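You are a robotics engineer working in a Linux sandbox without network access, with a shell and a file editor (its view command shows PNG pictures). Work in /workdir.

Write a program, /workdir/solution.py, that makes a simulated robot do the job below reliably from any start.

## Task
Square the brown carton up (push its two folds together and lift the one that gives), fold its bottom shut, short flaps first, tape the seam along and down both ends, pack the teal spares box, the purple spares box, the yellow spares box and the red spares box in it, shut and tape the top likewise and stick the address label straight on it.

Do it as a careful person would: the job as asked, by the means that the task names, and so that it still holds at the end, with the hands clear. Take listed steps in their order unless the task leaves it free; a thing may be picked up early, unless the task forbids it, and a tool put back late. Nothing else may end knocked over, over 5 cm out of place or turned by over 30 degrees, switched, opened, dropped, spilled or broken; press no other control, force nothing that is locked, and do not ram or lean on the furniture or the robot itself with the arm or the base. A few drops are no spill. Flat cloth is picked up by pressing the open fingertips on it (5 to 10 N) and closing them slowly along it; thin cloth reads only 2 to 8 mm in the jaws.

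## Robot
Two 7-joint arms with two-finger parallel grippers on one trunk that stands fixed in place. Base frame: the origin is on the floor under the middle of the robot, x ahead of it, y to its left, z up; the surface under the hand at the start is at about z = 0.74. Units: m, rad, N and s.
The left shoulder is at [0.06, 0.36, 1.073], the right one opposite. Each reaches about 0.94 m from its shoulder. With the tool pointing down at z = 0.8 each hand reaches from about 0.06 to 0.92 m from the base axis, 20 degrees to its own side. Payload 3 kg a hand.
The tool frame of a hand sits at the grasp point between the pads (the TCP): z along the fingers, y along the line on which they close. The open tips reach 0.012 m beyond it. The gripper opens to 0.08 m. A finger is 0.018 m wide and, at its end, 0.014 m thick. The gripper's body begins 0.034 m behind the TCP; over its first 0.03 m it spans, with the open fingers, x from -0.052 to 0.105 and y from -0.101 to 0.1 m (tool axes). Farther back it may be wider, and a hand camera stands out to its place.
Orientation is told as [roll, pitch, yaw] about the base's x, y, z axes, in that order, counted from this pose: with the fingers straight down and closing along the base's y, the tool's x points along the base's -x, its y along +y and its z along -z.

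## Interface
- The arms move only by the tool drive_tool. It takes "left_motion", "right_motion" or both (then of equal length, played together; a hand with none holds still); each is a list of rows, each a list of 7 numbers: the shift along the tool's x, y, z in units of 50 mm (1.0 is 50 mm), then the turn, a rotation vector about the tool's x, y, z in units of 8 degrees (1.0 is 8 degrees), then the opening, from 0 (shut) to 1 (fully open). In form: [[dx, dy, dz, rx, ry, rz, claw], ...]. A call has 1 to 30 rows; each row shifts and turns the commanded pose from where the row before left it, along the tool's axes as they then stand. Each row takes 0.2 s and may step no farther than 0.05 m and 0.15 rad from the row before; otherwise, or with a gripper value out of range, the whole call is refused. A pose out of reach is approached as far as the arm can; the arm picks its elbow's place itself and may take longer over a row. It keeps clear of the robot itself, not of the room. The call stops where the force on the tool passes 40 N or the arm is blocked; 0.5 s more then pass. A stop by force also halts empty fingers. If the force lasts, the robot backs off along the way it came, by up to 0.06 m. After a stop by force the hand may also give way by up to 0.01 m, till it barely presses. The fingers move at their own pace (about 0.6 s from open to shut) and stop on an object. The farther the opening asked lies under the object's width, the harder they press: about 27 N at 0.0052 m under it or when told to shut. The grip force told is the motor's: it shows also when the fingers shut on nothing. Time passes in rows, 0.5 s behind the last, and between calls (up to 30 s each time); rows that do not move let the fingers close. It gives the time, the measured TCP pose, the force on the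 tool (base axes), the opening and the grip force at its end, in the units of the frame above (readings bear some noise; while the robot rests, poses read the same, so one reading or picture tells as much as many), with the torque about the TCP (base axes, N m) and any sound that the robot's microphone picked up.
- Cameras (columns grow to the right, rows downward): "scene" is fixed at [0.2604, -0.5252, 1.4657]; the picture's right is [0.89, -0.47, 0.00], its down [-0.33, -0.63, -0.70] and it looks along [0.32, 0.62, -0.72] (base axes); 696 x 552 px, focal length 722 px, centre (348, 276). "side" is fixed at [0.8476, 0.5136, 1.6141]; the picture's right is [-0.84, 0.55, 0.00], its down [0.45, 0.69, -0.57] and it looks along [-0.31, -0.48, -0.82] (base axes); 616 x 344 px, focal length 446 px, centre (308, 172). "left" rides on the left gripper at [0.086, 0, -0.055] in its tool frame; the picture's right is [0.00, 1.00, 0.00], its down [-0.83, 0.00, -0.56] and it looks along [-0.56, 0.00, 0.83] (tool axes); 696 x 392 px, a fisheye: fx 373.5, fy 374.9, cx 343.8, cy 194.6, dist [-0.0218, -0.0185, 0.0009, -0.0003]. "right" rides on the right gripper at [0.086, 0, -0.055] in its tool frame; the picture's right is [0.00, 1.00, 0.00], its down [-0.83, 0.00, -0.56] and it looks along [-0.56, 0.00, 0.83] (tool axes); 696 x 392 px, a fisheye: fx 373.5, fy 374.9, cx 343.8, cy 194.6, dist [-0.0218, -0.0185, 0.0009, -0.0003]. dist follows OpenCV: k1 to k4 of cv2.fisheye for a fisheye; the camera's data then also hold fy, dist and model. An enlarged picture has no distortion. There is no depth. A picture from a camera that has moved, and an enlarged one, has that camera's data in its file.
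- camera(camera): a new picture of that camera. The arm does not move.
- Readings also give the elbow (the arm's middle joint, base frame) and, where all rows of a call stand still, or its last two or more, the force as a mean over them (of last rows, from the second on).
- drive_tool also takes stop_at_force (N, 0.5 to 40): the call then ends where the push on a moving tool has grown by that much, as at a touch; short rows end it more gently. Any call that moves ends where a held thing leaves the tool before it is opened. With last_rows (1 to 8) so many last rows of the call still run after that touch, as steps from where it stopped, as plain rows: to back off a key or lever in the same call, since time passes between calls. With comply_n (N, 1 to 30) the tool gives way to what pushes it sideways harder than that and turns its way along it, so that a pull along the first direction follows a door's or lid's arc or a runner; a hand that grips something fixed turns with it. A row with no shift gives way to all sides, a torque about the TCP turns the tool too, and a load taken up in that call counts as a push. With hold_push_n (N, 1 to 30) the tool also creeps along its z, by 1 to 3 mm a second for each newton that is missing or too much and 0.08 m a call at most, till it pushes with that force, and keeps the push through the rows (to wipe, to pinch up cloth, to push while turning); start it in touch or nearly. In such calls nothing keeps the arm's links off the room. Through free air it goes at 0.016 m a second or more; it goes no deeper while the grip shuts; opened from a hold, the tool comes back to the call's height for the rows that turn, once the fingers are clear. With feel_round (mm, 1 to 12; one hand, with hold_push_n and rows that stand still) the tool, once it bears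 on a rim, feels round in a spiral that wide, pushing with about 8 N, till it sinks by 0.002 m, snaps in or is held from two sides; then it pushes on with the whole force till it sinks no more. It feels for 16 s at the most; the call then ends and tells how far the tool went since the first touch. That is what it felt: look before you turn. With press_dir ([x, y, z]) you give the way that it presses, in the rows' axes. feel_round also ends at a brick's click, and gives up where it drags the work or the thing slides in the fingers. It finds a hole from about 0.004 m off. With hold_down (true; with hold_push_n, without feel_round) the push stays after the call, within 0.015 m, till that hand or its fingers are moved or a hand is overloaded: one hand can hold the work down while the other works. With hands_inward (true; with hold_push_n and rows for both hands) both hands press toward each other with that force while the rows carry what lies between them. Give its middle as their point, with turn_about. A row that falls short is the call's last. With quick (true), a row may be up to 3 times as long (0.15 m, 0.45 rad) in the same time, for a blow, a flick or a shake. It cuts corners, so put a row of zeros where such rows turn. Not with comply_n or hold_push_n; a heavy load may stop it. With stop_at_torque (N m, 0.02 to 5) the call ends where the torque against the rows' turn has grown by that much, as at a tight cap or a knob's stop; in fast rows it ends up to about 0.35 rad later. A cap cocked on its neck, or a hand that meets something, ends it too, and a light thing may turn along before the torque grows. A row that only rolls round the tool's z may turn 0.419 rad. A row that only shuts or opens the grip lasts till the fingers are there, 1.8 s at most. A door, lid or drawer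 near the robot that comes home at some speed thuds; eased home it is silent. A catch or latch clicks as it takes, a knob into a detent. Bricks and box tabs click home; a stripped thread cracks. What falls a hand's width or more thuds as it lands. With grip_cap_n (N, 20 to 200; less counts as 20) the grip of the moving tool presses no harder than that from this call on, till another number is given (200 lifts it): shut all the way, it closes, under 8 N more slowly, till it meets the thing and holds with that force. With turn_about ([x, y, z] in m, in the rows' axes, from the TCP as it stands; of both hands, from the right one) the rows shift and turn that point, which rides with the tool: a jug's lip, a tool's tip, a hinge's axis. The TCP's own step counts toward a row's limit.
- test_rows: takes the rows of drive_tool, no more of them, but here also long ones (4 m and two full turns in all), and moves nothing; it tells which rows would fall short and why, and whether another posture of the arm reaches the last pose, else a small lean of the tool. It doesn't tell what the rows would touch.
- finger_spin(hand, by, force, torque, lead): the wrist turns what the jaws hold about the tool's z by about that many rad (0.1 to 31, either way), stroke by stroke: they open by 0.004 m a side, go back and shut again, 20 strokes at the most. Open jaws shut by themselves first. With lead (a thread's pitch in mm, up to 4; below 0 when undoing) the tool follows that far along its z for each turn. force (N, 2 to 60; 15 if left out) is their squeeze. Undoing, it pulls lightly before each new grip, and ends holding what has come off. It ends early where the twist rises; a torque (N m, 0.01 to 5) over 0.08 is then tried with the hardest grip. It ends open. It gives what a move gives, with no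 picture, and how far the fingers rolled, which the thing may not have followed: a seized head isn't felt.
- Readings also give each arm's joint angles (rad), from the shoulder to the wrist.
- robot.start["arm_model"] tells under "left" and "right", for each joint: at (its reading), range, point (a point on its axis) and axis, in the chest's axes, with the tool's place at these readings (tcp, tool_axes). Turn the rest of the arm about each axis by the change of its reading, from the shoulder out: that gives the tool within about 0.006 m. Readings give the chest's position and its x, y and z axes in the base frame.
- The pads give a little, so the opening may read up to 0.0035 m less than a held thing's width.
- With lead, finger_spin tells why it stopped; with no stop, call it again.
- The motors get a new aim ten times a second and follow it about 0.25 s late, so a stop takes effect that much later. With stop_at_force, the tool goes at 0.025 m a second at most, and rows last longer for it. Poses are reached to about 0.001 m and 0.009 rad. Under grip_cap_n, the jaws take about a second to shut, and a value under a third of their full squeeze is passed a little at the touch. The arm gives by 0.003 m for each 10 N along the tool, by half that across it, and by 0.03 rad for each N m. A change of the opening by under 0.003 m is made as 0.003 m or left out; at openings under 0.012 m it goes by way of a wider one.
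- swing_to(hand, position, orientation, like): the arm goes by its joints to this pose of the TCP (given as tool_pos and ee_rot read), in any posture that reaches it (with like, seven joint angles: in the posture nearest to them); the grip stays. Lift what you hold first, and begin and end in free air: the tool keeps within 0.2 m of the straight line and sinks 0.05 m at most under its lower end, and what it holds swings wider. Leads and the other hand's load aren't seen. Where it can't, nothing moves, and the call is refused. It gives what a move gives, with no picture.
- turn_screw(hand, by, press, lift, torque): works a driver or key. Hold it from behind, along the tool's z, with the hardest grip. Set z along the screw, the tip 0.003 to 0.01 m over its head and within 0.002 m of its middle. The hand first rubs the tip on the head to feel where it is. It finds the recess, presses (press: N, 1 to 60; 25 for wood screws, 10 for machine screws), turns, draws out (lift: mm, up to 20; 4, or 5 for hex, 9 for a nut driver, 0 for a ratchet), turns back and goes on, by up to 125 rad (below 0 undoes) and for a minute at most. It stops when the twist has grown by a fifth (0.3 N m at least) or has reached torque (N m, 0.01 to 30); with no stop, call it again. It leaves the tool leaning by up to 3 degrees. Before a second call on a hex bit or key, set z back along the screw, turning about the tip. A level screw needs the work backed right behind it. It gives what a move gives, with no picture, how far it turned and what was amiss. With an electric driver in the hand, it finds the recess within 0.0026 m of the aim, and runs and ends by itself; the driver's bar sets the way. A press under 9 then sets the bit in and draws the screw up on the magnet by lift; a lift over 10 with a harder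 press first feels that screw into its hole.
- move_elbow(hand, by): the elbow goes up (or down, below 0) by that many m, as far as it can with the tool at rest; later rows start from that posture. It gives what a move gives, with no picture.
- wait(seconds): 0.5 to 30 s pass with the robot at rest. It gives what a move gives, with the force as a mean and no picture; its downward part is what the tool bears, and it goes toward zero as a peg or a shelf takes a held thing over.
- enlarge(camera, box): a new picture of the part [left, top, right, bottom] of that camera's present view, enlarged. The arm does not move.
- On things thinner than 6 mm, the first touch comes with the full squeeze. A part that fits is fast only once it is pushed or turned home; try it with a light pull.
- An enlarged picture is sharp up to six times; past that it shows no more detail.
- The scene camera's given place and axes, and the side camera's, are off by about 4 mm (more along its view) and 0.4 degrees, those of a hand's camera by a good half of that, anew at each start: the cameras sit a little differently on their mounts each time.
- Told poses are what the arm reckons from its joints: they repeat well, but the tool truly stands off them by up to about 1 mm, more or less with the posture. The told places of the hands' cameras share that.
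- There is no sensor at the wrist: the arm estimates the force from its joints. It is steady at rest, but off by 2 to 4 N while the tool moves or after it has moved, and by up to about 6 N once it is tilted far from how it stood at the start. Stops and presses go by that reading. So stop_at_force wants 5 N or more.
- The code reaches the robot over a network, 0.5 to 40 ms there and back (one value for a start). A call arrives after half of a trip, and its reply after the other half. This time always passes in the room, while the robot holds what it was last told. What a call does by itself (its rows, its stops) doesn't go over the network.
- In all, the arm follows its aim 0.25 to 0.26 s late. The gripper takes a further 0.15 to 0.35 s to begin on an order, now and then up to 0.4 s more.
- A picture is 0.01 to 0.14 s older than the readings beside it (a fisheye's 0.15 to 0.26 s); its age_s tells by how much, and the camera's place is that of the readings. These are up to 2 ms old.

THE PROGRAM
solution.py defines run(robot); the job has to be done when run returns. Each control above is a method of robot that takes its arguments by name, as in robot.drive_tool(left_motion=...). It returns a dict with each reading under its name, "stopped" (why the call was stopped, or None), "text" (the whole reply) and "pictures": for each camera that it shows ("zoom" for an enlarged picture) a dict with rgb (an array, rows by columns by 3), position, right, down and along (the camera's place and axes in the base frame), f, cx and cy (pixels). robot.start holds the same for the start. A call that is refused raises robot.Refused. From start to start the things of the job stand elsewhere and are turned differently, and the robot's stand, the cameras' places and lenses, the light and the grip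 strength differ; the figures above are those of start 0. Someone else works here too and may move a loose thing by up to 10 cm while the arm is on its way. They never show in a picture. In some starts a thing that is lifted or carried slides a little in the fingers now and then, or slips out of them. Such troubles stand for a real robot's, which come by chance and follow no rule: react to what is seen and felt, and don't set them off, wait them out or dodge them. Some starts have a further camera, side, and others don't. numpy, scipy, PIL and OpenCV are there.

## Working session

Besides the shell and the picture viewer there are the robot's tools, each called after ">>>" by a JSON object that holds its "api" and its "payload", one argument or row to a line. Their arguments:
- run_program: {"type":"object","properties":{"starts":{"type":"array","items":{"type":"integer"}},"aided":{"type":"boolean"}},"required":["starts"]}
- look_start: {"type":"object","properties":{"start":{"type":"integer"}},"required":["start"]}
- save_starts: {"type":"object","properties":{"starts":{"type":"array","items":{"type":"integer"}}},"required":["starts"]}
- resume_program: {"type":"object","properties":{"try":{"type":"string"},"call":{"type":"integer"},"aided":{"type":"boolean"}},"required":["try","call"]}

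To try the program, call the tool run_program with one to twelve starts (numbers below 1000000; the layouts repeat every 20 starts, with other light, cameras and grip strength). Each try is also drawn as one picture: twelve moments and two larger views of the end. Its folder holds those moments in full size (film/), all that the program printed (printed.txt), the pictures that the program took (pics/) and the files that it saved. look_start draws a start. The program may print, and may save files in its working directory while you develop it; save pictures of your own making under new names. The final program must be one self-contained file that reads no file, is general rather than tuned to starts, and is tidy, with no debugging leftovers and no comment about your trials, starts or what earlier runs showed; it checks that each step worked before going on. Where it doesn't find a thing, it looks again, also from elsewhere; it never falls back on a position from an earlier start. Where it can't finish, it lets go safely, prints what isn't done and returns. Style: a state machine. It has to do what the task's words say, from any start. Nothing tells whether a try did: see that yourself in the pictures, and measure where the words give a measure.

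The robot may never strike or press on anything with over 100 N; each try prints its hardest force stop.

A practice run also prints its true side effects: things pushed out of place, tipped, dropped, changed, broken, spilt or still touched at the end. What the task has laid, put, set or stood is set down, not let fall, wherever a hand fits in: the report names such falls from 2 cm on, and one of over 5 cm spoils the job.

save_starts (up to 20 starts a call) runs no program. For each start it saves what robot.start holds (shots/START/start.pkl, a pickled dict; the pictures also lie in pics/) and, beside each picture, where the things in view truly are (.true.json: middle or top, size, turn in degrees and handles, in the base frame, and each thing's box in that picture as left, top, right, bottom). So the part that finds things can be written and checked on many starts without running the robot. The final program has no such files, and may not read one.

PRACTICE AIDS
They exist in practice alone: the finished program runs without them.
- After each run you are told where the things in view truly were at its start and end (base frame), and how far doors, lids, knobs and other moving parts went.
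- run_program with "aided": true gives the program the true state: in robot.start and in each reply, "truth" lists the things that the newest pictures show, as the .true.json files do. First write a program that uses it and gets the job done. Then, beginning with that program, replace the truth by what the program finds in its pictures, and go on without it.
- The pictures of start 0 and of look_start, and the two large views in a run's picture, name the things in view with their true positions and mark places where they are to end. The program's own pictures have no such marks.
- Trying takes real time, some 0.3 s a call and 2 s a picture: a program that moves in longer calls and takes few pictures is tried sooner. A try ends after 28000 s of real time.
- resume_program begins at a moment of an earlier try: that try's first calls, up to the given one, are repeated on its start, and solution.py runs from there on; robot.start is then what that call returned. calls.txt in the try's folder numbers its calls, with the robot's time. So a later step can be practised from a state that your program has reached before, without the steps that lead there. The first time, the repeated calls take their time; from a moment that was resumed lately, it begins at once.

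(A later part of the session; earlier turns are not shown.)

```bash
cd /workdir; sed -n 381,760p src/p5_job.py
```

```text
                    - max(strain('right', goal) for goal in near + goals)
                    - 0.02 * sum(apart(goals[0], goal) < 0.015 for goal in tried))
        way, choices = ((toppling, [(0, 0), (30, 180)]) if gun.on_edge else
                        (righting, [(0, 0), (0, 180), (25, 0), (25, 180), (-25, 0)]))
        ways = [way(gun, place, *choice) for choice in choices]
        if np.linalg.norm((gun.point(ROLL) - FREE_SPOT)[:2]) > 0.09:
            ways += [freeing(gun, yaw) for yaw in (-15, 27, 70)]
        first, *rest = max(ways, key=merit)
        tried.append(first)
        arms.travel(right=backed(first, 0.1))
        self.reach_down('right', first)
        arms.go('right', Goal(grip=0.0), hold=4)
        if arms.width('right') > 0.012 or not first.grip:
            arms.go('right', rest, step=0.01, turn=5.0, hold=2)
        arms.go('right', Goal(grip=first.grip), hold=3)
        arms.go('right', backed(Goal(*arms.aim['right']), 0.06), step=0.01)
        return self.state

    def clear(self):
        """Make room round the flat carton and at the working place, and draw it straight."""
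        self.locate(self.carton, self.gun, *self.boxes)
        flat = self.carton.frame
        for obstacles in (self.fixed(), self.fixed() + self.boxes):
            target = flat
            if not -8 < flat.yaw < 16 or clearance(self.opening_sweep(flat), obstacles) < ROOM / 2:
                target = next((place for place in flat_places(flat)
                               if clearance(self.opening_sweep(place), obstacles) > 2 * ROOM), flat)
            midway = between(flat, target, 0.5)
            points = np.concatenate([body_points(FlatCarton(*midway.origin[:2], midway.yaw)),
                                     self.opening_sweep(target), self.work_sweep(self.place)])
            if self.make_room(points):
                return self.clear
            if clearance(points, self.boxes) > 0:
                break
        if target is flat:
            return self.square
        self.drag(**{hand: [on_flat(s, flat), on_flat(s, target)] for hand, s in SIDE.items()})
        return self.clear

    def square(self):
        """Push the two folds together, lift the one that gives, and bend it past square."""
        arms = self.arms
        arms.travel(*squaring_approach(self.carton.frame)[0], hold=1)
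        for lower in (False, True):
            if not self.still_there(self.carton, self.shoot(*HANDS)):
                return self.clear
            if not lower:
                flat = self.carton.frame
                arms.settle(*HANDS)
                arms.both(squaring_approach(flat)[1:2], hold=1)
        if arms.both(squaring_approach(flat)[2:], step=0.01, hold=1, touch=12):
            return self.clear
        arms.both(squaring_arc(flat, [2]), step=0.003, hold=1)
        arms.both(squaring_arc(flat, np.linspace(2, 20, 13)[1:]), hold=2)
        arms.both(squaring_arc(flat, np.linspace(20, OVERBEND, 27)[1:]), hold=2)
        arms.wait(25)
        arms.wait(25)
        arms.both(squaring_lay_down(flat), hold=2)
        arms.both(squaring_release(flat)[:1], step=0.004, hold=2)
        arms.both(squaring_release(flat)[1:], step=0.02)
        return self.stand_up

    def clasp(self, beside):
        """Press both hands on the carton's long walls; beside(gap) gives their goals."""
        arms = self.arms
        if arms.both([beside(0.025)], step=0.02, hold=1, touch=12):
            raise Trouble('the hands met something beside the carton')
        arms.both([beside(0.003)], step=0.01, hold=2)
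        free = arms.force('left') - arms.force('right')
        arms.both([beside(-0.005)], step=0.002, hold=2)
        if abs((arms.force('left') - arms.force('right') - free) @ self.carton.frame.R[:, 1]) < 4:
            raise Trouble('the carton is not between the hands')

    def shift_carton(self, place):
        """Lift the standing carton a little between both hands and set it down at place."""
        arms, start = self.arms, self.carton.top
        end = Frame(*place.origin[:2], place.yaw, start.origin[2])
        arms.rest(*HANDS)
        arms.both([pair(on_side, start, 0.025, above) for above in (0.16, 0.06)])
        self.clasp(lambda gap: pair(on_side, start, gap))
        arms.both([pair(on_side, between(start, end, u), -0.005, 0.008) for u in np.linspace(0, 1, 7)],
                  step=0.008, turn=3.0, hold=1)
        arms.both([pair(on_side, end, -0.005)], step=0.003, hold=2)
        arms.both([pair(on_side, end, 0.025), pair(on_side, end, 0.025, 0.08)], step=0.012)
        self.carton.values[:3] = *place.origin[:2], place.yaw

    def turn_over(self, turn, end):
        """Take the carton between both hands and set it down a quarter turn on."""
        arms, start = self.arms, self.carton
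        arms.rest(*HANDS)
        arms.both([pair(over_side, start)])
        arms.both([turn.at(start, 0, 0.025, 0.08, max(turn.swing, -20)), turn.at(start, 0, 0.025, 0.06)])
        self.clasp(lambda gap: turn.at(start, 0, gap))
        arms.both(turn.carry(start, end, -0.005), step=0.015, hold=1)
        arms.both([turn.at(end, 90, -0.005)], step=0.003, hold=2)
        arms.both([turn.at(end, 90, 0.025), turn.at(end, 90, 0.03, 0.06)], step=0.012)
        self.carton = end
        arms.both([pair(over_side, end)])

    def stand_up(self):
        """Stand the squared carton on its open top."""
        frame = self.carton.frame
        carton = self.look_at_carton(Carton(frame, lying=True, shut=False),
                                     Carton(frame, lying=False, shut=False),
                                     FlatCarton(*frame.origin[:2], frame.yaw))
        if isinstance(carton, FlatCarton):
            return self.clear
        self.done = 1
        if not carton.lying:
            return self.spread
        self.turn_over(STAND_UP, self.stages(self.place)[0])
        return self.stand_up

    def spread(self):
        """Bend the long flaps outward, out of the way of the short ones."""
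        carton = self.look_at_flaps((0, 0), (88, 20))
        arms, top = self.arms, carton.top
        first = np.clip(carton.flaps[2:].max(), 0, 35)
        self.come_to_carton(*pair(in_long_flap, top, first, 0.01, 0.05))
        angles = np.linspace(-10, -38 if carton.shut else -30, 3)
        arms.both([pair(in_long_flap, top, first, 0.012)]
                  + [pair(in_long_flap, top, angle) for angle in angles], step=0.01, hold=3)
        arms.both([pair(in_long_flap, top, -5, 0.004, above) for above in (0, 0.05)], step=0.02)
        return self.pack if carton.shut else self.fold_short

    def fold_short(self):
        """Fold the short flaps in, well past level, so that they stay down."""
        carton = self.look_at_flaps((0, -12), (88, -12))
        if carton.flaps[2:].max() > -3:
            return self.spread
        arms, top = self.arms, carton.top
        self.come_to_carton(*pair(on_short_flap, top, 0, 0.012, 0.05))
        arms.both([pair(on_short_flap, top, 0, 0.012)], step=0.02)
        arms.both([pair(on_short_flap, top, a) for a in np.linspace(0, 159, 18)[1:]],
                  step=0.012, hold=2)
        arms.wait(25)
        arms.both([pair(on_short_flap, top, a) for a in np.linspace(159, 70, 10)[1:]], step=0.012)
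        arms.both([pair(on_short_flap, top, 70, 0, 0.08)])
        return self.fold_long

    def fold_long(self):
        """Fold the long flaps down over the short ones."""
        carton = self.look_at_flaps((88, -12), (88, 50))
        if carton.flaps[2:].min() > 35:
            return self.tape
        if carton.flaps[:2].min() < 60 or carton.flaps[2:].max() > -3:
            return self.fold_short
        arms, top = self.arms, carton.top
        self.come_to_carton(*pair(on_long_flap, top, -20, 0.014, 0.05))
        arms.both([pair(on_long_flap, top, -20, 0.012)]
                  + [pair(on_long_flap, top, a) for a in np.linspace(-20, 91, 16)],
                  step=0.012, hold=2)
        arms.wait(20)
        arms.both([pair(on_long_flap, top, 91, 0, 0.08)], step=0.01)
        return self.tape

    def tape(self):
        """Tape the seam from the far end to the near one while the left hand holds it shut."""
        if self.taped:
            return self.check_tape
        carton = self.look_at_flaps((88, 50), (88, 85))
        if carton.flaps[2:].min() < 35:
            return self.fold_long
        self.done = 5 if carton.shut else 2
        if astray(carton.frame, self.place):
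            self.shift_carton(self.place)
            return self.tape
        arms, top = self.arms, carton.top.moved(z=SKIN)
        arms.rest(*HANDS)
        self.take_gun()
        arms.move(viewpoint(top(0.04, -0.18, 0.1), 0.4, top.yaw - 90, 55),
                  gun_at(top, 0.06, 0.04, 10, y=-0.18), hold=1)
        self.check_gun_hold(*self.shoot('left'))
        arms.travel(left=on_seam(top, 0.08), hold=1)
        if not self.still_there(copy.deepcopy(carton), self.shoot('left')):
            raise Trouble('the carton has moved')
        arms.go('left', on_seam(top, 0.04))
        arms.go('left', on_seam(top, -0.005), step=0.006, hold=2)
        self.tape_far_end(top)
        arms.go('left', [Goal(top(-0.05, 0, 0.05)), Goal(top(-0.04, 0.12, 0.08)), beside_seam(top, 0.03)])
        arms.go('left', beside_seam(top, -0.008), step=0.008, hold=2)
        self.tape_near_end(top)
        self.taped = True
        if carton.shut:
            self.gun_place.values[1] += self.parked
            self.parked = 0.0
        arms.move(beside_seam(top, 0.1), gun_at(top, -HALF_LENGTH - 0.047, -TAPE_LEG, 36, y=-0.135))
        self.put_down(self.gun_place)
        return self.check_tape

    def roll(self, top, *path, step=0.008):
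        """Take the roller along a path of (x, z, slant); True if tape is heard to unwind."""
        self.arms.heard = ''
        self.arms.go('right', [self.held.corrected(gun_at(top, *place)) for place in path],
                     step=step, turn=3.5, hold=2)
        return 'rip' in self.arms.heard

    def tape_far_end(self, top):
        """Press the tape's end onto the far wall and roll up over the edge."""
        arms, r, wall = self.arms, ROLLER_RADIUS, HALF_LENGTH + SKIN
        arms.go('right', [gun_at(top, 0.15, 0.03, 0, y=-0.05), gun_at(top, 0.15, -0.03, 5)])
        self.check_gun_hold()
        self.roll(top, (wall + r + 0.006, -TAPE_LEG, 5))
        for x in wall + r - np.arange(0.005, 0.016, 0.002):
            if self.roll(top, (x, -TAPE_LEG, 5), step=0.004):
                break
        x -= 0.004
        self.roll(top, (x, -TAPE_LEG, 5))
        if not self.roll(top, (x, 0.004, 5)):
            raise Trouble('the tape does not stick to the far wall')
        self.roll(top, (x, r + 0.003, 5), (wall - 0.012, r + 0.003, 5), step=0.004)
        free = arms.force('right')[2]
        self.roll(top, (wall - 0.014, r - 0.005, 5), step=0.004)
        push = arms.force('right')[2] - free
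        self.held.values[0] -= np.clip(push - 12, -10, 10) * 0.0004
        self.roll(top, (wall - 0.018, r - 0.005, 5), (0.07, r - 0.005, 5))

    def tape_near_end(self, top):
        """Roll along the seam and down the near wall, and cut the tape there."""
        r, wall = ROLLER_RADIUS, -HALF_LENGTH - SKIN
        self.check_hold()
        if not self.roll(top, (wall + 0.004, r - 0.005, 5)):
            raise Trouble('the tape does not stick to the seam')
        self.roll(top, *((wall + 0.004, r + 0.001, slant) for slant in np.linspace(5, 72, 11)))
        self.check_hold()
        clear = wall - r - 0.006
        self.roll(top, (wall - 0.009, r + 0.001, 72), (clear, 0.005, 72), (clear, -0.01, 72))
        for x in wall - r + np.arange(0.005, 0.018, 0.003):
            self.roll(top, (x, -0.01, 72), step=0.004)
            if self.roll(top, (x, -TAPE_LEG, 72)):
                break
            self.roll(top, (x - 0.004, -0.01, 72))
        self.roll(top, *((x - 0.009, -TAPE_LEG, slant) for slant in np.linspace(72, 36, 7)))
        for x in x + np.arange(-0.006, 0.009, 0.002):
            if 'snap' in self.arms.heard:
                break
            self.roll(top, (x, -TAPE_LEG, 36), step=0.004)
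        if 'snap' not in self.arms.heard:
            raise Trouble('the tape was not cut')
        self.roll(top, (wall - 0.045, -TAPE_LEG, 36))

    def check_tape(self):
        """See that the flaps stay shut and the tape runs along the seam and down both ends."""
        carton = self.look_at_flaps((88, 85), (88, 50))
        top, views = carton.top.moved(z=SKIN), self.shoot(*HANDS)
        views += self.look(**{hand: viewpoint(top(s * 0.1, 0, -0.02), 0.3, top.yaw - s * 90 - 60, 35)
                              for hand, s in SIDE.items()})
        self.taped = False
        if carton.flaps[2:].min() < 70 or not tape_shows(views, top):
            print('check_tape: the tape is not as it should be')
            return self.tape
        self.done = 6 if carton.shut else 3
        return self.stick_label if carton.shut else self.lay_down

    def lay_down(self):
        """Turn the carton onto its side."""
        frame = self.carton.frame
        if self.look_at_carton(Carton(frame, False, False, 88, 85), Carton(frame, True, True)).lying:
            return self.set_upright
        lying = self.stages(self.place)[1]
        if astray(self.carton.frame, lying.frame):
            self.shift_carton(lying.frame)
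        else:
            self.turn_over(LAY_DOWN, lying)
        return self.lay_down

    def set_upright(self):
        """Turn the carton onto its taped bottom."""
        frame = self.carton.frame
        if not self.look_at_carton(Carton(frame, True, True), Carton(frame, False, True)).lying:
            return self.spread
        self.turn_over(SET_UPRIGHT, Carton(self.place, lying=False, shut=True))
        return self.set_upright

    def pack(self):
        """See which boxes are in the carton, and fetch the next one."""
        carton = self.look_at_flaps((0, -14))
        self.arms.rest('left')
        view, = self.look(right=viewpoint(carton.frame(z=0.05), 0.36, carton.frame.yaw + 90, 3))
        self.boxes = [box for box in self.boxes if area_inside(view, carton, box) < 0.0005]
        if not self.boxes:
            self.done = 4
            return self.fold_short
        if carton.flaps[2:].max() > -6:
            return self.spread
        self.locate(*self.boxes)
        self.arms.rest('right')
        box = self.boxes[0]
        obstacles = [carton, *self.others(box)]
        if best_grasp(box, True, obstacles) or not self.make_room(body_points(carton)):
            self.take_box(box, True, obstacles)
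            self.set_in(box)
        return self.pack

    def set_in(self, box):
        """Lower the held box onto the lower of the two piles in the carton, if it has room there."""
        arms, frame = self.arms, self.carton.frame
        for side in sorted(self.piles, key=self.piles.get):
            R = frame.R @ rz(side * 90) @ ry(PACKING_TILT) @ DOWN
            above, near, lowest = (Goal(frame(0, side * 0.021, z), R, 0.0) for z in (0.26, 0.16, 0.057))
            arms.travel(left=above, hold=1)
            self.check_hold()
            if abs(self.held.values[3]) > 9:
                raise Trouble(f'the {box.colour} box has slid in the fingers')
            if not self.still_there(copy.deepcopy(self.carton), self.shoot('right')):
                raise Trouble('the carton has moved')
            arms.settle('left')
            arms.go('left', near, step=0.02)
            touched = arms.go('left', lowest, step=0.005, hold=2, touch=9)
            reached = arms.pose('left')[0][2] - TABLE + grip_depth(box, True)
            self.piles[side] = reached if touched else self.piles[side] + box.size[2]
            if reached < PILE_LIMIT:
                arms.go('left', Goal(grip=(box.size[1] + 0.012) / OPENING), hold=3)
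                self.held = None
                arms.go('left', Goal(above.p), step=0.02)
                return
            arms.go('left', above, step=0.02)
        raise Trouble(f'the {box.colour} box does not go in')

    def stick_label(self):
        """Peel the label off its feeder, lay it beside the seam and press it on."""
        arms, label = self.arms, self.label
        view = viewpoint(label.frame(z=FEEDER_HEIGHT), 0.24, label.frame.yaw, 15)
        if not self.find(label, self.look(left=view)):
            self.locate(label)
            raise Trouble('the label has moved')
        first, before, under, pinch = label_pinch(label)
        upright = pinching(label.frame.yaw, 90)
        arms.travel(left=Goal(first.p + 0.08 * UP, upright, first.grip))
        arms.go('left', first, hold=1)
        arms.settle('left')
        arms.go('left', [before, under], step=0.01, hold=2)
        arms.go('left', pinch, step=0.004, hold=2)
        arms.go('left', Goal(grip=0.0), hold=4)
        arms.go('left', [Goal(pinch.p + label.frame.R @ vec(x, 0, z)) for x, z in
                         ((0.005, 0.02), (0.022, 0.05), (0.04, 0.08), (0.04, 0.13))], step=0.008, hold=2)
        face = label.frame.to_base(lattice((-0.01, 0.02, 0.05), (-0.033, 0, 0.033), [FEEDER_HEIGHT]))
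        if np.nanmean(share(self.shoot('left'), 'white', face)) > 0.4:
            raise Trouble('the label is still on its feeder')
        if not self.still_there(copy.deepcopy(self.carton), self.shoot('right')):
            top = self.carton.top
            self.find(self.carton, self.look(right=viewpoint(top(), 0.4, top.yaw + 90, 32)))
        spot = self.carton.top.moved(y=LABEL_OFFSET, z=SKIN)
        arms.go('left', [Goal(arms.aim['left'][0] + vec(-0.03, 0, 0.06), upright),
                         Goal(spot(-0.01, 0, 0.16), pinching(spot.yaw, 90)),
                         Goal(spot(-0.005, 0, 0.12), pinching(spot.yaw, 45))], hold=2)
        arms.go('left', [Goal(spot(x, 0, z), pinching(spot.yaw, steep)) for x, z, steep in
                         ((-0.005, 0.085, 45), (-0.015, 0.07, 45), (-0.026, 0.052, 46),
                          (-0.034, 0.038, 48))], step=0.005, hold=2)
        R = spot.R @ rx(10) @ ry(22) @ rz(170) @ DOWN
        touching = spot(0.046, 0, 0.009 * sin(22) + 0.014 * sin(10)) - TIP * R[:, 2]
        away = Goal(spot(0.13, -0.12, 0.13), rz(160) @ DOWN, 0.0)
        arms.travel(right=away)
        arms.go('right', [Goal(spot(0.1, 0, 0.06), R), Goal(touching + 0.02 * UP)], hold=1)
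        arms.go('right', Goal(touching - 0.004 * UP), step=0.004, hold=2)
        arms.go('left', Goal(spot(-0.03, 0, 0.04), grip=0.15), hold=3)
        arms.go('left', Goal(spot(-0.065, 0, 0.045)), step=0.003, hold=2)
        arms.go('left', Goal(spot(-0.104, 0.02, 0.1)))
        arms.go('right', [Goal(spot(0.06, 0, 0.05)), away])
        arms.rest('right')
        arms.travel(left=Goal(spot(0.04, 0, 0.04), spot.R @ DOWN, 0.0))
        for x in (0.04, 0.0, -0.04):
            arms.go('left', [Goal(spot(x, 0, 0.03)), Goal(spot(x, 0, TIP - 0.004))], step=0.006, hold=2)
            arms.go('left', Goal(spot(x, 0, 0.04)), step=0.01)
        return self.finish

    def finish(self):
        """See that the label sticks straight."""
        top = self.carton.top
        stuck = Label(*top(y=LABEL_OFFSET)[:2], top.yaw)
        stuck.base = top.origin[2] + SKIN - FEEDER_HEIGHT
        fit([stuck], self.look(left=viewpoint(top(), 0.3, top.yaw, 10)), reaches=(24, 12, 6, 3))
        if stuck.support > SURE and abs(stuck.frame.yaw - top.yaw) < 5:
            self.done = 7
        return None


def run(robot):
    Job(robot).run()
```

```bash
cd /workdir; cat dev/T dev/B dev/L dev/S; cat runs/111_start69/log.txt | cut -c1-220 | head -80
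```

```text
#!/bin/bash
# T run start from to [q]: trace lines
cd /workdir; awk -v a=$3 -v b=$4 '$1>=a&&$1<=b' runs/$(printf %03d $1)_start$2/trace.txt | if [ -z "$5" ]; then sed -E 's/ q\[[^]]*\] el\[[^]]*\]//g'; else sed -E 's/F\[[^]]*\] T\[[^]]*\] //g'; fi | sed -E 's/^([0-9]+) [0-9]+s ([a-z_]+:[0-9]+>)?/\1 /; s/0\././g' | cut -c1-200
#!/bin/bash
# brief log of the last N runs: troubles, misses, odd finds
cd /workdir; for d in $(ls -d runs/* | tail -${1:-1}); do echo "== $d $(grep -c . $d/trace.txt)"; awk '/^\[/{st=$0;next} /MISS (Carton\/So|Flat)/&&st~/stand_up/{next} /!!|END|MISS|MOVED|stopped|reach|elbow|Trace|Error|\[.[a-r]|\[.[t-z]|SLID|TWIST|LABEL/{ if(st!=last){printf "%s\n",st;last=st}; print substr($0,1,170)}' $d/log.txt | head -${2:-25}; done
#!/bin/bash
n=${1:-$(ls /workdir/runs | tail -1 | cut -c1-3)}; n=$(printf %03d $((10#$n)))
for d in /workdir/runs/${n}_*; do echo "== $d"; cat $d/log.txt; done
#!/bin/bash
# S [args of harness.main]: build and install the dev stub
cd /workdir; python3 src/build.py; python3 -m pyflakes dev/sol.py 2>/dev/null
cat > solution.py <<EOT
import sys; sys.path.insert(0,'/workdir/dev')
import harness
def run(robot): harness.main(robot,$1)
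EOT
python3 -c "import sys; sys.path.insert(0,'dev'); import sol"
[0|0s] survey
     place [0.485 -0.13] [1.3 -0.5 -0.9 -0.4 0.1 0.0] [-2.0 1.1 -1.1 0.1 0.1 -0.0] Leaflet[0.729 -0.178] [-0.6] s0.98
[16|25s] clear
[30|50s] clear
[38|58s] square
     41 near FlatCarton[0.454 -0.152] [-0.5] s1.00 err[-0.1 0.4 -0.5]
     44 near FlatCarton[0.454 -0.152] [-0.4] s0.90 err[0.4 0.1 -0.4]
[57|146s] stand_up
     60 find Carton/Lo[0.454 -0.144] [-0.0 1.0 -1.0 1.0 0.0 1.0] s0.96 err[-0.8 -3.5] z0.853 yaw -90.0 lw=89 bw=91
[73|185s] stand_up
     76 find Carton/So[0.488 -0.13] [28.0 1.0 -0.0 -1.0 0.0 2.0] s0.95 err[0.4 -1.2] z0.871 yaw -152.0 bw=91 lw=89 rw=89
[78|195s] spread
     81 find Carton/So[0.488 -0.13] [28.0 1.0 -0.0 -0.0 0.0 2.0] s0.96 err[0.7 -0.9] z0.871 yaw -152.0 bw=91 rw=89 lw=89
     81 find Carton/So[0.488 -0.13] [28.0 2.0 81.0 81.0 1.0 3.0] s0.76 err[0.7 -0.9] z0.871 yaw -152.0 bw=91 rw=89 lw=89
     84 near Carton/So[0.487 -0.129] [27.0 1.0 -1.0 -1.0 0.0 0.0] s0.99 err[-0.4 -0.2] z0.871 yaw -152.0 bw=91 lw=89 rw=89
[90|214s] fold_short
     93 find Carton/So[0.488 -0.129] [28.0 2.0 -0.0 -1.0 -9.0 -9.0] s0.95 err[0.5 -0.5] z0.871 yaw -152.0 fb=-11 bb=-12 bw=91 lw=89 rw=89
     93 find Carton/So[0.489 -0.129] [28.0 2.0 86.0 86.0 -10.0 -11.0] s0.76 err[0.5 -0.6] z0.871 yaw -152.0 fb=-11 bb=-12 bw=91 lw=89 rw=89
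     96 near Carton/So[0.488 -0.13] [28.0 2.0 -1.0 -4.0 -10.0 -10.0] s0.81 err[-0.5 -1.3] z0.871 yaw -152.0 lw=89 rw=89 fb=-11 bb=-12 bw=91
[105|263s] fold_long
     108 find Carton/So[0.485 -0.131] [27.0 2.0 90.0 83.0 -10.0 -10.0] s0.93 err[-0.1 -1.4] z0.871 yaw -153.0 fb=-11 bb=-12 rb=87 lb=98 bw=92 lw=88 rw=88 bt=1
     108 find Carton/So[0.485 -0.131] [28.0 3.0 88.0 88.0 82.0 73.0] s0.70 err[-0.1 -1.0] z0.871 yaw -153.0 fb=-11 bb=-12 rb=87 lb=98 bw=92 lw=88 rw=88 bt=1
     111 near Carton/So[0.485 -0.13] [26.0 2.0 88.0 88.0 -6.0 -8.0] s0.95 err[-0.4 -0.1] z0.871 yaw -153.0 fb=-11 bb=-12 bw=92 rb=87 lb=98 rw=88 lw=88 bt=1
[118|307s] tape
     121 find Carton/So[0.485 -0.132] [28.0 3.0 88.0 88.0 54.0 54.0] s0.97 err[0.1 -0.5] z0.871 yaw -152.0 bb=51 fb=53 rb=89 lb=98 bw=92 lw=88 rw=88 bt=1
     121 find Carton/So[0.485 -0.133] [28.0 3.0 88.0 88.0 86.0 85.0] s0.83 err[0.0 -0.6] z0.871 yaw -152.0 bb=51 fb=53 rb=89 lb=98 bw=92 lw=88 rw=88 bt=1
     125 near Gun[0.544 -0.454] [13.7] s0.98 err[-0.6 0.5 0.7]
     127 near Gun[0.544 -0.454] [13.8] s0.93 err[-0.7 0.5 0.8]
     133 held Gun [-0.0 0.1 -0.1 -0.4 0.7] s0.93 true[-1.0 0.0 1.0] tilt0
     137 held Gun [2.0 0.8 1.9 0.9 -0.2] s0.70 true[0.0 0.0 1.0] tilt91
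     139 near Carton/So[0.488 -0.131] [28.0 2.0 88.0 87.0 56.0 54.0] s0.95 err[3.1 0.9] z0.871 yaw -152.0 bb=51 fb=53 rb=89 lb=98 rw=88 bw=92 lw=88
     143 held Gun [2.0 0.6 1.8 0.8 0.0] s0.96 true[0.0 1.0 1.0] tilt91
     154 held Gun [-0.1 1.0 2.7 1.8 -0.3] s0.95 true[0.0 1.0 2.0] tilt90
     158 held Gun [-0.0 1.6 1.9 1.2 -0.5] s0.95 true[-0.0 1.0 2.0] tilt90
!! tape: the tape was not cut
    182 put_down:1584 drive_tool ['snap']  
     183 held Gun [-0.0 -0.3 -0.5 -0.9 8.2] s0.93 true[-3.0 0.0 0.0] tilt90
     185 held Gun [-0.0 0.2 1.4 -0.7 0.5] s0.74 true[-3.0 -0.0 -0.0] tilt91
     191 MOVED Gun[0.553 -0.448] [15.5] s0.98 err[-0.8 1.0 0.5]
[195|456s] right_gun
     203 find Carton/So[0.488 -0.127] [29.0 2.0 88.0 88.0 77.0 66.0] s0.81 err[-0.1 -0.3] z0.871 yaw -151.0 bb=90 bw=92 lb=98 rb=91 lw=88 fb=90
      TRUE [[0.554, -0.449, 0.769], 15.0, 0, [[0.468, -0.49, 0.769]]]
      FALLEN [0.553 -0.448 0.77] [16.0 0.0 -1.0] [0.468 -0.49 0.77] s0.82 [(0.82, 15, 0, 0), (0.82, 15, 0, 0), (0.5, 17, -2, 67)]
[210|486s] tape
     213 find Carton/So[0.488 -0.129] [30.0 3.0 88.0 88.0 80.0 80.0] s0.96 err[0.1 -2.1] z0.871 yaw -151.0 fb=90 bb=90 rb=91 lb=98 bw=92 lw=88 rw=88 ft=1
     213 find Carton/So[0.488 -0.129] [30.0 3.0 88.0 88.0 80.0 81.0] s0.96 err[0.1 -2.1] z0.871 yaw -151.0 fb=90 bb=90 rb=91 lb=98 bw=92 lw=88 rw=88 ft=1
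     217 near Gun[0.553 -0.448] [15.5] s0.98 err[-0.9 1.0 0.5]
     219 near Gun[0.553 -0.448] [15.6] s0.93 err[-0.9 0.9 0.6]
     225 held Gun [-0.0 -0.1 -0.6 -0.4 1.3] s0.93 true[-0.0 -0.0 0.0] tilt0
    226 pick_up:1561 drive_tool  stopped in row 9 (right hand): the held thing left the tool; the commanded pose is now the measured  
!! tape: stopped in row 9 (right hand): the held thing left the tool; the commanded pose is now the measured one
[231|524s] right_gun
     239 find Carton/So[0.488 -0.127] [29.0 2.0 88.0 88.0 75.0 76.0] s0.83 err[-0.3 -0.3] z0.871 yaw -151.0 bb=90 bw=92 lb=98 rb=91 lw=88 fb=90
      TRUE [[0.565, -0.452, 0.769], 0.0, 0, [[0.471, -0.468, 0.769]]]
      FALLEN [0.564 -0.451 0.77] [0.0 0.0 -1.0] [0.471 -0.469 0.77] s0.85 [(0.85, 0, 0, 0), (0.85, 0, 0, 0), (0.61, -2, 3, -4)]
      PLAN grip 0.7 [0.428 -0.469 0.77] z [0.0 0.0 -1.0] x [-1.0 -0.0 0.0]
    248 right_gun:1770 drive_tool  stopped in row 6 (right hand): the held thing left the tool; the commanded pose is now the measured  
!! right_gun: stopped in row 6 (right hand): the held thing left the tool; the commanded pose is now the measured one
[254|573s] right_gun
     262 find Carton/So[0.488 -0.128] [29.0 2.0 88.0 88.0 76.0 77.0] s0.83 err[-0.4 -0.5] z0.871 yaw -151.0 bb=90 bw=92 lb=98 rb=91 lw=88 fb=90
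      TRUE [[0.564, -0.452, 0.769], 0.0, 0, [[0.47, -0.469, 0.769]]]
      FALLEN [0.563 -0.451 0.77] [0.0 0.0 -1.0] [0.47 -0.469 0.77] s0.85 [(0.85, 0, 0, 0), (0.85, 0, 0, 0), (0.53, 2, -2, 68)]
      PLAN grip 0.7 [0.427 -0.469 0.77] z [-0.4 -0.0 -0.9] x [-0.9 -0.0 0.4]
[279|646s] right_gun
     287 find Carton/So[0.488 -0.127] [29.0 2.0 88.0 88.0 77.0 77.0] s0.86 err[-0.2 -0.4] z0.871 yaw -151.0 bb=90 bw=92 lb=98 rb=91 lw=88 fb=90
      TRUE [[0.55, -0.453, 0.769], 15.0, 0, [[0.464, -0.493, 0.769]]]
      FALLEN [0.549 -0.452 0.77] [15.0 0.0 -1.0] [0.464 -0.493 0.77] s0.82 [(0.82, 15, 0, 0), (0.82, 15, 0, 0), (0.49, 18, -1, 65)]
[294|679s] tape
     297 find Carton/So[0.488 -0.129] [30.0 3.0 88.0 88.0 80.0 80.0] s0.95 err[0.4 -1.9] z0.871 yaw -151.0 fb=90 bb=90 rb=91 lb=98 bw=92 lw=88 rw=88 ft=1
     297 find Carton/So[0.488 -0.129] [30.0 3.0 88.0 88.0 81.0 82.0] s0.95 err[0.4 -1.9] z0.871 yaw -151.0 fb=90 bb=90 rb=91 lb=98 bw=92 lw=88 rw=88 ft=1
     301 near Gun[0.549 -0.452] [15.2] s0.99 err[-0.9 0.9 0.2]
     303 near Gun[0.549 -0.452] [15.3] s0.93 err[-1.0 0.9 0.3]
     309 held Gun [-0.0 0.0 -0.5 0.1 0.7] s0.91 true[-1.0 0.0 -0.0] tilt0
     313 held Gun [1.9 0.9 0.8 1.1 -0.3] s0.70 true[-0.0 1.0 1.0] tilt91
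     315 near Carton/So[0.484 -0.13] [29.0 2.0 88.0 88.0 83.0 84.0] s0.90 err[-3.7 -3.5] z0.871 yaw -151.0 bb=90 rb=91 fb=90 lb=98 rw=88 bw=92 lw=88
     319 held Gun [1.9 0.5 1.1 1.1 -0.0] s0.96 true[0.0 1.0 0.0] tilt91
     330 held Gun [-0.5 0.8 1.8 2.1 -0.3] s0.95 true[0.0 0.0 1.0] tilt90
     334 held Gun [-0.5 1.7 1.2 1.5 -0.5] s0.95 true[-1.0 0.0 0.0] tilt90
    341 roll:1950 drive_tool ['snap']  
     344 held Gun [-0.4 1.1 1.7 2.3 1.0] s0.95 true[-1.0 -0.0 0.0] tilt91
```

```bash
cd /workdir; dev/T 111 69 140 192 | cut -c1-230
```

```text
140 tape:1933 L[.459 -.147 .977] F[.6 -.8 3.3] T[.11 -.01 .06] w.0559 g.0  
141 tape:1934 L[.459 -.148 .937] F[.9 .5 12.4] T[.07 .32 .33] w.0545 g.0  
142 tape_far_end:1957 R[.634 -.053 1.065] F[2.5 -.5 -2.9] T[-.55 .02 -.16] w.0221 g21.6  
144 roll:1950 R[.619 -.063 1.051] F[3.4 -.8 -3.6] T[-.56 .12 -.21] w.0221 g21.7  
145 roll:1950 R[.611 -.068 1.052] F[6.7 2.1 -4.1] T[-.13 -.13 .2] w.0221 g21.9  
146 roll:1950 R[.609 -.069 1.051] F[6.1 2.4 -3.8] T[-.2 -.54 .07] w.0221 g21.8 ['rip'] 
147 roll:1950 R[.605 -.071 1.052] F[7.6 1.5 -3.6] T[.07 -.62 -.11] w.0223 g21.9  
148 roll:1950 R[.605 -.071 1.098] F[4.4 -.9 -1.9] T[-.1 -.09 -.14] w.0223 g21.7 ['rip'] 
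149 roll:1950 R[.593 -.077 1.109] F[2.7 .0 -3.0] T[-.56 .08 .01] w.0221 g22.1  
150 roll:1950 R[.591 -.078 1.107] F[4.1 -1.5 14.3] T[-.7 .09 -.07] w.0221 g21.4 ['rip'] 
151 roll:1950 R[.564 -.092 1.107] F[3.0 1.3 8.8] T[-.63 .05 -.02] w.0221 g22.1 ['rip'] 
152 tape:1936 L[.454 -.075 .97] F[.3 .5 .4] T[-.04 -.01 .24] w.0799 g.1  
153 tape:1937 L[.454 -.075 .939] F[-.8 1.5 13.8] T[-.1 .12 .19] w.0799 g.1  
155 roll:1950 R[.407 -.178 1.107] F[4.9 1.0 8.9] T[-.58 .39 -.05] w.0221 g22.2 ['rip, rip, rip'] 
156 roll:1950 R[.26 -.257 1.027] F[3.4 -.4 -3.3] T[-.64 .2 .05] w.0221 g22.1  
157 roll:1950 R[.256 -.258 1.022] F[3.6 -.1 -3.8] T[-.64 .37 .13] w.0221 g21.9  
159 roll:1950 R[.236 -.268 .998] F[6.4 -.9 -2.5] T[-.67 .44 .39] w.0247 g22.2  
160 roll:1950 R[.245 -.262 .998] F[1.3 -.9 -3.2] T[-.78 .31 -.17] w.0247 g22.1  
161 roll:1950 R[.246 -.262 .966] F[2.4 -1.0 -4.1] T[-.5 .33 -.19] w.0247 g22.0  
162 roll:1950 R[.242 -.265 .998] F[3.1 .2 -4.0] T[-.59 .29 -.02] w.0247 g22.3  
163 roll:1950 R[.248 -.261 .998] F[1.7 -.9 -4.4] T[-.54 .36 -.18] w.0247 g22.0  
164 roll:1950 R[.248 -.261 .966] F[3.1 -.4 -1.7] T[-.82 .26 -.18] w.0247 g22.6  
165 roll:1950 R[.245 -.263 .998] F[3.5 -.3 -4.1] T[-.56 .42 .01] w.0247 g22.1  
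166 roll:1950 R[.251 -.26 .998] F[1.4 -1.1 -3.2] T[-.68 .15 -.24] w.0247 g21.6  
167 roll:1950 R[.251 -.259 .965] F[2.6 -1.1 -3.1] T[-.58 .17 -.05] w.0247 g21.7  
168 roll:1950 R[.248 -.261 .997] F[2.8 -.6 -5.3] T[-.47 .38 -.35] w.0247 g22.5  
169 roll:1950 R[.253 -.258 .998] F[-2.4 -3.7 -4.2] T[-.69 .97 -.2] w.0247 g22.3 ['rip'] 
170 roll:1950 R[.253 -.258 .965] F[.9 -1.6 -2.4] T[-.8 .63 .03] w.0247 g22.0 ['rip'] 
171 roll:1950 R[.315 -.226 1.038] F[1.6 -1.1 -3.5] T[-.64 .11 -.16] w.0247 g21.8  
172 roll:1950 R[.318 -.224 1.037] F[1.1 -1.4 -3.8] T[-.6 .3 -.36] w.0247 g21.9  
173 roll:1950 R[.319 -.224 1.038] F[1.3 -.6 -3.9] T[-.51 .13 -.32] w.0247 g22.1  
174 roll:1950 R[.321 -.222 1.038] F[1.8 -1.8 -2.5] T[-.81 .01 -.23] w.0247 g22.1  
175 roll:1950 R[.322 -.221 1.038] F[-.8 -2.6 -1.1] T[-.71 .24 -.28] w.0247 g22.4  
176 roll:1950 R[.323 -.221 1.038] F[-3.6 -3.8 1.2] T[-.87 .58 -.09] w.0247 g22.3  
177 roll:1950 R[.324 -.22 1.039] F[-5.1 -3.9 2.2] T[-.9 .43 -.25] w.0247 g21.4  
178 roll:1950 R[.326 -.219 1.039] F[-7.1 -4.8 3.0] T[-.93 .62 -.51] w.025 g21.7  
179 roll:1950 R[.328 -.218 1.039] F[-7.2 -5.3 5.2] T[-.85 .54 -.37] w.0254 g22.2  
180 wait:249 L[.455 -.075 .939] F[2.1 1.3 13.4] T[-.19 .12 .18] w.0799 g.1 R[.328 -.218 1.039] F[-6.9 -5.4 4.8] T[-.85 .55 -.38] w.0254 g22.0  
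181 let_go:1449 L[.447 -.063 .952] F[.4 .6 -1.1] T[.0 -.12 .21] w.0799 g.0  
182 put_down:1584 R[.622 -.388 1.15] F[1.6 -1.2 -2.6] T[-.53 .07 .07] w.0221 g22.3 ['snap'] 
184 put_down:1587 R[.624 -.386 .939] F[2.5 -.1 -4.1] T[-.37 .23 -.12] w.0221 g22.1  
186 put_down:1591 R[.538 -.463 .803] F[1.5 .5 -2.7] T[-.15 .26 .04] w.0221 g22.1  
187 put_down:1592 R[.528 -.473 .769] F[1.6 -.1 -3.8] T[-.35 .33 .25] w.0221 g22.3  
188 put_down:1593 R[.528 -.473 .769] F[1.4 -.2 -.6] T[-.03 -.01 .15] w.0559 g.1  
189 put_down:1596 R[.528 -.473 .849] F[.0 -.6 -1.2] T[.09 -.23 .06] w.0559 g.0  
190 look:1466 R[.524 -.438 .953] F[1.1 .8 -.3] T[-.18 .1 .17] w.0799 g.0  
192 rest:269 L[.448 -.063 1.063] F[1.4 .9 -.6] T[-.1 -.05 .12] w.0799 g.0  
```

```bash
cd /workdir; dev/T 111 69 329 346 | cut -c1-230; echo; grep -h "roll" runs/111_start64/trace.txt | sed -E 's/ q\[[^]]*\] el\[[^]]*\]//g' | cut -c1-170 | sed -n 8,24p; sed -n 80,200p runs/111_start69/log.txt | cut -c1-200 | grep -v "find Carton"
```

```text
329 tape:1937 L[.456 -.072 .939] F[-1.3 .9 18.6] T[.11 -.04 .27] w.0797 g.0  
331 roll:1950 R[.411 -.175 1.107] F[5.0 .6 12.6] T[-.6 .28 .12] w.0221 g21.8 ['rip, rip, rip'] 
332 roll:1950 R[.266 -.257 1.028] F[3.0 -.5 -2.2] T[-.78 .11 -.15] w.0221 g21.9  
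333 roll:1950 R[.262 -.258 1.022] F[3.7 -.4 -3.0] T[-.61 .26 -.03] w.0221 g22.0  
335 roll:1950 R[.243 -.27 .998] F[4.1 -.3 -2.7] T[-.79 .01 .02] w.0221 g22.0  
336 roll:1950 R[.251 -.264 .998] F[-1.1 -2.9 -4.4] T[-.9 .62 -.02] w.0223 g21.8 ['rip'] 
337 roll:1950 R[.251 -.263 .966] F[.2 -2.8 -2.6] T[-.83 .43 .2] w.0223 g21.9 ['rip'] 
338 roll:1950 R[.312 -.23 1.038] F[3.0 .5 -4.1] T[-.7 .22 .0] w.0223 g22.0  
339 roll:1950 R[.315 -.228 1.038] F[2.6 -1.0 -4.3] T[-.81 .46 -.12] w.0223 g21.9  
340 roll:1950 R[.317 -.228 1.038] F[2.3 .2 -3.2] T[-.95 .32 .0] w.0223 g21.9  
341 roll:1950 R[.318 -.227 1.038] F[1.5 -1.3 -3.4] T[-.83 .32 -.04] w.0223 g21.6 ['snap'] 
342 roll:1950 R[.288 -.244 1.038] F[3.4 .5 -3.1] T[-.46 .09 -.12] w.0223 g22.2  
343 tape:1943 L[.455 -.072 1.038] F[1.2 1.6 -.7] T[-.13 -.08 .08] w.0799 g.1 R[.354 -.36 1.038] F[3.2 .5 -3.5] T[-.74 .19 .19] w.0223 g22.2  
345 put_down:1587 R[.62 -.391 .938] F[2.4 -.2 -3.4] T[-.59 .03 .03] w.0221 g21.9  

217 466s tape_far_end:1972>roll:1950 R[0.611 -0.048 1.107] F[3.5 1.7 6.0] T[0.06 0.38 0.39] w0.022 g28.5 ['rip'] 
221 478s tape_near_end:1978>roll:1950 R[0.452 -0.132 1.107] F[3.4 1.2 10.6] T[0.09 0.42 0.37] w0.022 g29.3 ['rip, rip, rip'] 
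222 484s tape_near_end:1980>roll:1950 R[0.305 -0.208 1.027] F[2.4 -0.2 -6.7] T[0.14 0.54 0.31] w0.022 g28.8  
223 485s tape_near_end:1980>roll:1950 R[0.302 -0.21 1.022] F[1.0 -0.5 -6.7] T[0.14 0.56 0.17] w0.022 g29.6  
225 488s tape_near_end:1983>roll:1950 R[0.282 -0.22 0.998] F[1.4 -1.3 -5.4] T[0.12 0.55 0.23] w0.022 g28.7  
226 489s tape_near_end:1985>roll:1950 R[0.29 -0.215 0.999] F[-2.8 -2.3 -5.2] T[-0.19 0.96 0.34] w0.022 g28.7 ['rip'] 
227 491s tape_near_end:1986>roll:1950 R[0.29 -0.215 0.966] F[-6.3 -3.2 -5.8] T[-0.16 0.93 -0.01] w0.022 g28.8 ['rip'] 
228 496s tape_near_end:1989>roll:1950 R[0.352 -0.183 1.039] F[1.9 0.6 -7.3] T[0.22 0.53 0.27] w0.022 g28.8  
229 497s tape_near_end:1993>roll:1950 R[0.355 -0.182 1.038] F[1.5 0.6 -6.0] T[-0.12 0.44 0.2] w0.022 g28.9  
230 498s tape_near_end:1993>roll:1950 R[0.357 -0.181 1.039] F[-0.3 -1.0 -5.2] T[-0.32 0.6 0.15] w0.022 g29.1 ['snap'] 
231 500s tape_near_end:1996>roll:1950 R[0.328 -0.196 1.038] F[2.2 -0.9 -7.1] T[0.3 0.6 0.18] w0.022 g28.3  
509 1064s tape_far_end:1959>roll:1950 R[0.667 -0.017 0.973] F[2.7 -0.3 -5.9] T[0.18 0.66 0.31] w0.022 g29.1  
510 1066s tape_far_end:1961>roll:1950 R[0.658 -0.022 0.973] F[4.7 1.5 -6.2] T[0.37 0.12 0.26] w0.022 g29.0  
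511 1067s tape_far_end:1961>roll:1950 R[0.656 -0.022 0.972] F[5.7 1.5 -5.9] T[0.54 -0.19 0.23] w0.022 g29.2  
512 1068s tape_far_end:1961>roll:1950 R[0.655 -0.024 0.973] F[6.4 2.5 -5.5] T[0.58 -0.38 0.29] w0.022 g28.6 ['rip'] 
513 1069s tape_far_end:1964>roll:1950 R[0.651 -0.025 0.972] F[5.0 1.2 -5.4] T[0.61 -0.37 0.07] w0.0222 g28.9  
514 1071s tape_far_end:1965>roll:1950 R[0.651 -0.026 1.019] F[3.3 1.1 -4.4] T[0.42 0.17 0.19] w0.0222 g28.9 ['rip'] 
     344 held Gun [-0.4 1.1 1.7 2.3 1.0] s0.95 true[-1.0 -0.0 0.0] tilt91
     346 held Gun [-0.4 0.6 1.0 1.2 0.6] s0.95 true[-1.0 0.0 0.0] tilt89
     352 near Gun[0.543 -0.453] [15.4] s0.98 err[-1.8 0.8 0.4]
[356|804s] check_tape
[366|816s] lay_down
[382|852s] lay_down
[400|892s] lay_down
[405|902s] set_upright
[423|942s] set_upright
[428|952s] spread
     434 near Carton/Ss[0.483 -0.129] [26.0 -2.0 -0.0 -0.0 1.0 1.0] s0.95 err[-0.6 0.1] z0.792 yaw 26.0 bt=1 bw=92 rw=88 lw=88 fb=90 bb=90
[440|972s] pack
      area teal 0
      area purple 0
      area yellow 11
      area red 7
     455 near teal[0.357 0.341] [66.2] s1.00 err[1.3 -1.0 0.2]
     459 held teal [-1.3 -0.8 1.7 -0.7 -0.2] s1.00 true[-1.0 1.0 -0.0] tilt0
     462 held teal [-1.9 -0.8 1.0 0.3 -0.1] s1.00 true[-0.0 1.0 0.0] tilt0
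     463 near Carton/Ss[0.48 -0.132] [27.0 -1.0 -3.0 0.0 -14.0 -14.0] s0.70 err[-2.8 -1.5] z0.792 yaw 27.0 bt=-16 ft=-15 bw=92 rw=88 lw=88 bb=90 lb=94
[469|1024s] pack
      area teal 2280
      area purple 0
      area yellow 57
      area red 4
     484 near purple[0.37 0.114] [-12.9] s1.00 err[0.0 -1.1 0.1]
     488 held purple [-0.8 -0.8 0.8 -0.4 -0.1] s1.00 true[1.0 0.0 -0.0] tilt0
    489 pick_up:1561 drive_tool  stopped in row 6 (left hand): the held thing left the tool; the commanded pose is now the measured o 
!! pack: stopped in row 6 (left hand): the held thing left the tool; the commanded pose is now the measured one
[494|1064s] pack
      area purple 0
      area yellow 39
      area red 25
     506 find purple[0.353 0.115] [81.3] s0.68 err[-6.9 3.3 -83.7]
     506 find purple[0.355 0.116] [79.1] s0.69 err[-5.5 4.1 -85.9]
     509 near purple[0.36 0.112] [-105.1] s1.00 err[-0.4 -0.5 89.9]
     513 held purple [-2.3 -0.2 1.5 -0.1 -0.7] s1.00 true[0.0 1.0 -1.0] tilt90
     516 held purple [-1.8 -0.7 1.6 0.2 -0.5] s1.00 true[-1.0 -1.0 -0.0] tilt90
     517 near Carton/Ss[0.482 -0.132] [27.0 -1.0 -1.0 0.0 -7.0 -14.0] s0.97 err[-0.9 -1.2] z0.792 yaw 27.0 ft=-15 bt=-16 bw=92 lw=88 rw=88 fb=90 lb=94
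    519 set_in:2065 drive_tool  stopped in row 20 (left hand): the force on the tool changed by as much as was asked; the commanded  
[523|1120s] pack
      area purple 2418
      area yellow 24
      area red 133
     538 near yellow[0.443 0.242] [-24.5] s1.00 err[-0.5 -0.7 -0.5]
     542 held yellow [-0.7 -0.8 0.3 -1.2 -0.3] s1.00 true[-0.0 0.0 0.0] tilt0
     545 held yellow [-0.6 -0.7 0.5 -1.8 -0.2] s1.00 true[0.0 1.0 0.0] tilt0
     546 near Carton/Ss[0.478 -0.133] [27.0 -3.0 -4.0 0.0 -9.0 -14.0] s0.83 err[-5.1 -2.9] z0.792 yaw 27.0 bt=-16 ft=-15 bw=92 rw=88 lw=88 bb=90 lb=94
    548 set_in:2065 drive_tool  stopped in row 20 (left hand): the force on the tool changed by as much as was asked; the commanded  
[552|1168s] pack
      area yellow 1640
      area red 129
     567 near red[0.545 0.33] [70.8] s0.88 err[0.1 -0.7 -0.2]
     571 held red [0.2 -0.4 -0.6 0.6 -0.3] s1.00 true[2.0 -1.0 -1.0] tilt0
     574 held red [0.7 -0.5 -0.3 0.9 -0.5] s1.00 true[1.0 0.0 -0.0] tilt1
     575 near Carton/Ss[0.481 -0.131] [27.0 -2.0 -2.0 0.0 -7.0 -14.0] s0.98 err[-2.4 -0.8] z0.792 yaw 27.0 ft=-15 bt=-16 bw=92 rw=88 lw=88 fb=90 lb=94
    577 set_in:2065 drive_tool  stopped in row 16 (left hand): the force on the tool changed by as much as was asked; the commanded  
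     581 held red [-0.2 -0.6 -0.6 0.1 -0.4] s1.00 true[1.0 0.0 0.0] tilt0
     582 near Carton/Ss[0.479 -0.132] [27.0 -2.0 -3.0 0.0 -14.0 -14.0] s0.77 err[-3.5 -2.0] z0.792 yaw 27.0 bt=-16 ft=-15 bw=92 lw=88 rw=88 bb=90 lb=94
    584 set_in:2065 drive_tool  stopped in row 16 (left hand): the force on the tool changed by as much as was asked; the commanded  
!! pack: the red box does not go in
     589 held red [-0.2 -0.3 -0.9 0.1 -0.1] s1.00 true[2.0 0.0 -0.0] tilt0
[596|1250s] pack
      area red 15
     611 near red[0.545 0.332] [70.5] s0.87 err[0.0 -0.4 -0.5]
     615 held red [-0.2 -0.3 -0.8 0.2 0.1] s1.00 true[1.0 0.0 -1.0] tilt0
     618 held red [-0.1 -0.6 -0.7 0.2 -0.6] s1.00 true[0.0 -1.0 0.0] tilt0
     619 near Carton/Ss[0.481 -0.132] [27.0 -1.0 -2.0 0.0 -8.0 -14.0] s0.99 err[-1.8 -1.2] z0.792 yaw 27.0 ft=-15 bt=-16 bw=92 lw=88 rw=88 fb=90 lb=94
    621 set_in:2065 drive_tool  stopped in row 17 (left hand): the force on the tool changed by as much as was asked; the commanded  
     625 held red [-0.4 -0.7 -0.7 -0.1 -0.8] s1.00 true[1.0 1.0 -0.0] tilt0
     626 near Carton/Ss[0.48 -0.132] [27.0 -1.0 -3.0 0.0 -14.0 -14.0] s0.77 err[-3.0 -1.5] z0.792 yaw 27.0 bt=-16 ft=-15 bw=92 lw=88 rw=88 bb=90 lb=94
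    628 set_in:2065 drive_tool  stopped in row 16 (left hand): the force on the tool changed by as much as was asked; the commanded  
!! pack: the red box does not go in
     633 held red [-0.4 -0.7 -0.6 -0.2 -0.4] s1.00 true[1.0 0.0 -0.0] tilt0
[640|1332s] pack
      area red 37
     655 near red[0.544 0.333] [70.9] s0.89 err[-0.1 -0.0 -0.1]
     659 held red [-0.7 -0.0 0.3 -1.1 0.3] s1.00 true[-0.0 1.0 0.0] tilt0
     662 held red [-0.7 -0.7 0.1 -1.0 -0.4] s1.00 true[-1.0 -1.0 0.0] tilt0
     663 near Carton/Ss[0.482 -0.132] [27.0 -1.0 -1.0 0.0 -9.0 -14.0] s0.98 err[-2.0 -1.3] z0.792 yaw 27.0 ft=-15 bt=-16 bw=92 lw=88 rw=88 fb=90 lb=94
    665 set_in:2065 drive_tool  stopped in row 16 (left hand): the force on the tool changed by as much as was asked; the commanded  
     669 held red [-0.6 -0.6 -0.4 -0.6 0.0] s1.00 true[-1.0 1.0 1.0] tilt0
     670 near Carton/Ss[0.481 -0.132] [27.0 -1.0 -2.0 0.0 -14.0 -14.0] s0.76 err[-2.8 -1.9] z0.792 yaw 27.0 bt=-16 ft=-15 bw=92 lw=88 rw=88 bb=90 lb=94
    672 set_in:2065 drive_tool  stopped in row 16 (left hand): the force on the tool changed by as much as was asked; the commanded  
!! pack: the red box does not go in
     677 held red [-0.8 -0.6 -0.4 -0.9 -0.0] s1.00 true[-0.0 0.0 1.0] tilt0
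    679 put_down:1592 drive_tool  stopped in row 6 (left hand): the force on the tool changed by as much as was asked; the commanded p 
[684|1415s] pack
      area red 55
     699 near red[0.546 0.332] [70.5] s0.89 err[0.0 -0.4 -0.5]
     703 held red [-1.3 -0.0 -1.4 -0.9 0.2] s0.95 true[-0.0 -1.0 -1.0] tilt0
    705 set_in:2057 drive_tool  stopped in row 5 (left hand): the held thing left the tool; the commanded pose is now the measured o 
!! pack: stopped in row 5 (left hand): the held thing left the tool; the commanded pose is now the measured one
[710|1457s] pack
      area red 27
     722 find red[0.588 0.387] [58.2] s0.62 err[3.4 -8.0 -2.8]
     722 find red[0.573 0.365] [-2.7] s0.63 err[-12.3 -29.7 -63.7]
     725 near red[0.586 0.394] [60.9] s1.00 err[0.7 -0.9 -0.1]
     729 held red [-2.1 -0.5 0.9 -3.0 -0.1] s1.00 true[-1.0 -0.0 -1.0] tilt0
     733 held red [-0.7 -0.7 -0.3 -0.7 -0.1] s1.00 true[-1.0 -0.0 -0.0] tilt0
     734 near Carton/Ss[0.482 -0.132] [27.0 -2.0 -2.0 0.0 -8.0 -14.0] s0.97 err[-2.0 -1.3] z0.792 yaw 27.0 ft=-15 bt=-16 bw=92 rw=88 lw=88 fb=90 lb=94
    736 set_in:2065 drive_tool  stopped in row 16 (left hand): the force on the tool changed by as much as was asked; the commanded  
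     740 held red [-1.1 -0.7 -0.7 -1.0 -0.4] s1.00 true[-1.0 1.0 -1.0] tilt0
```

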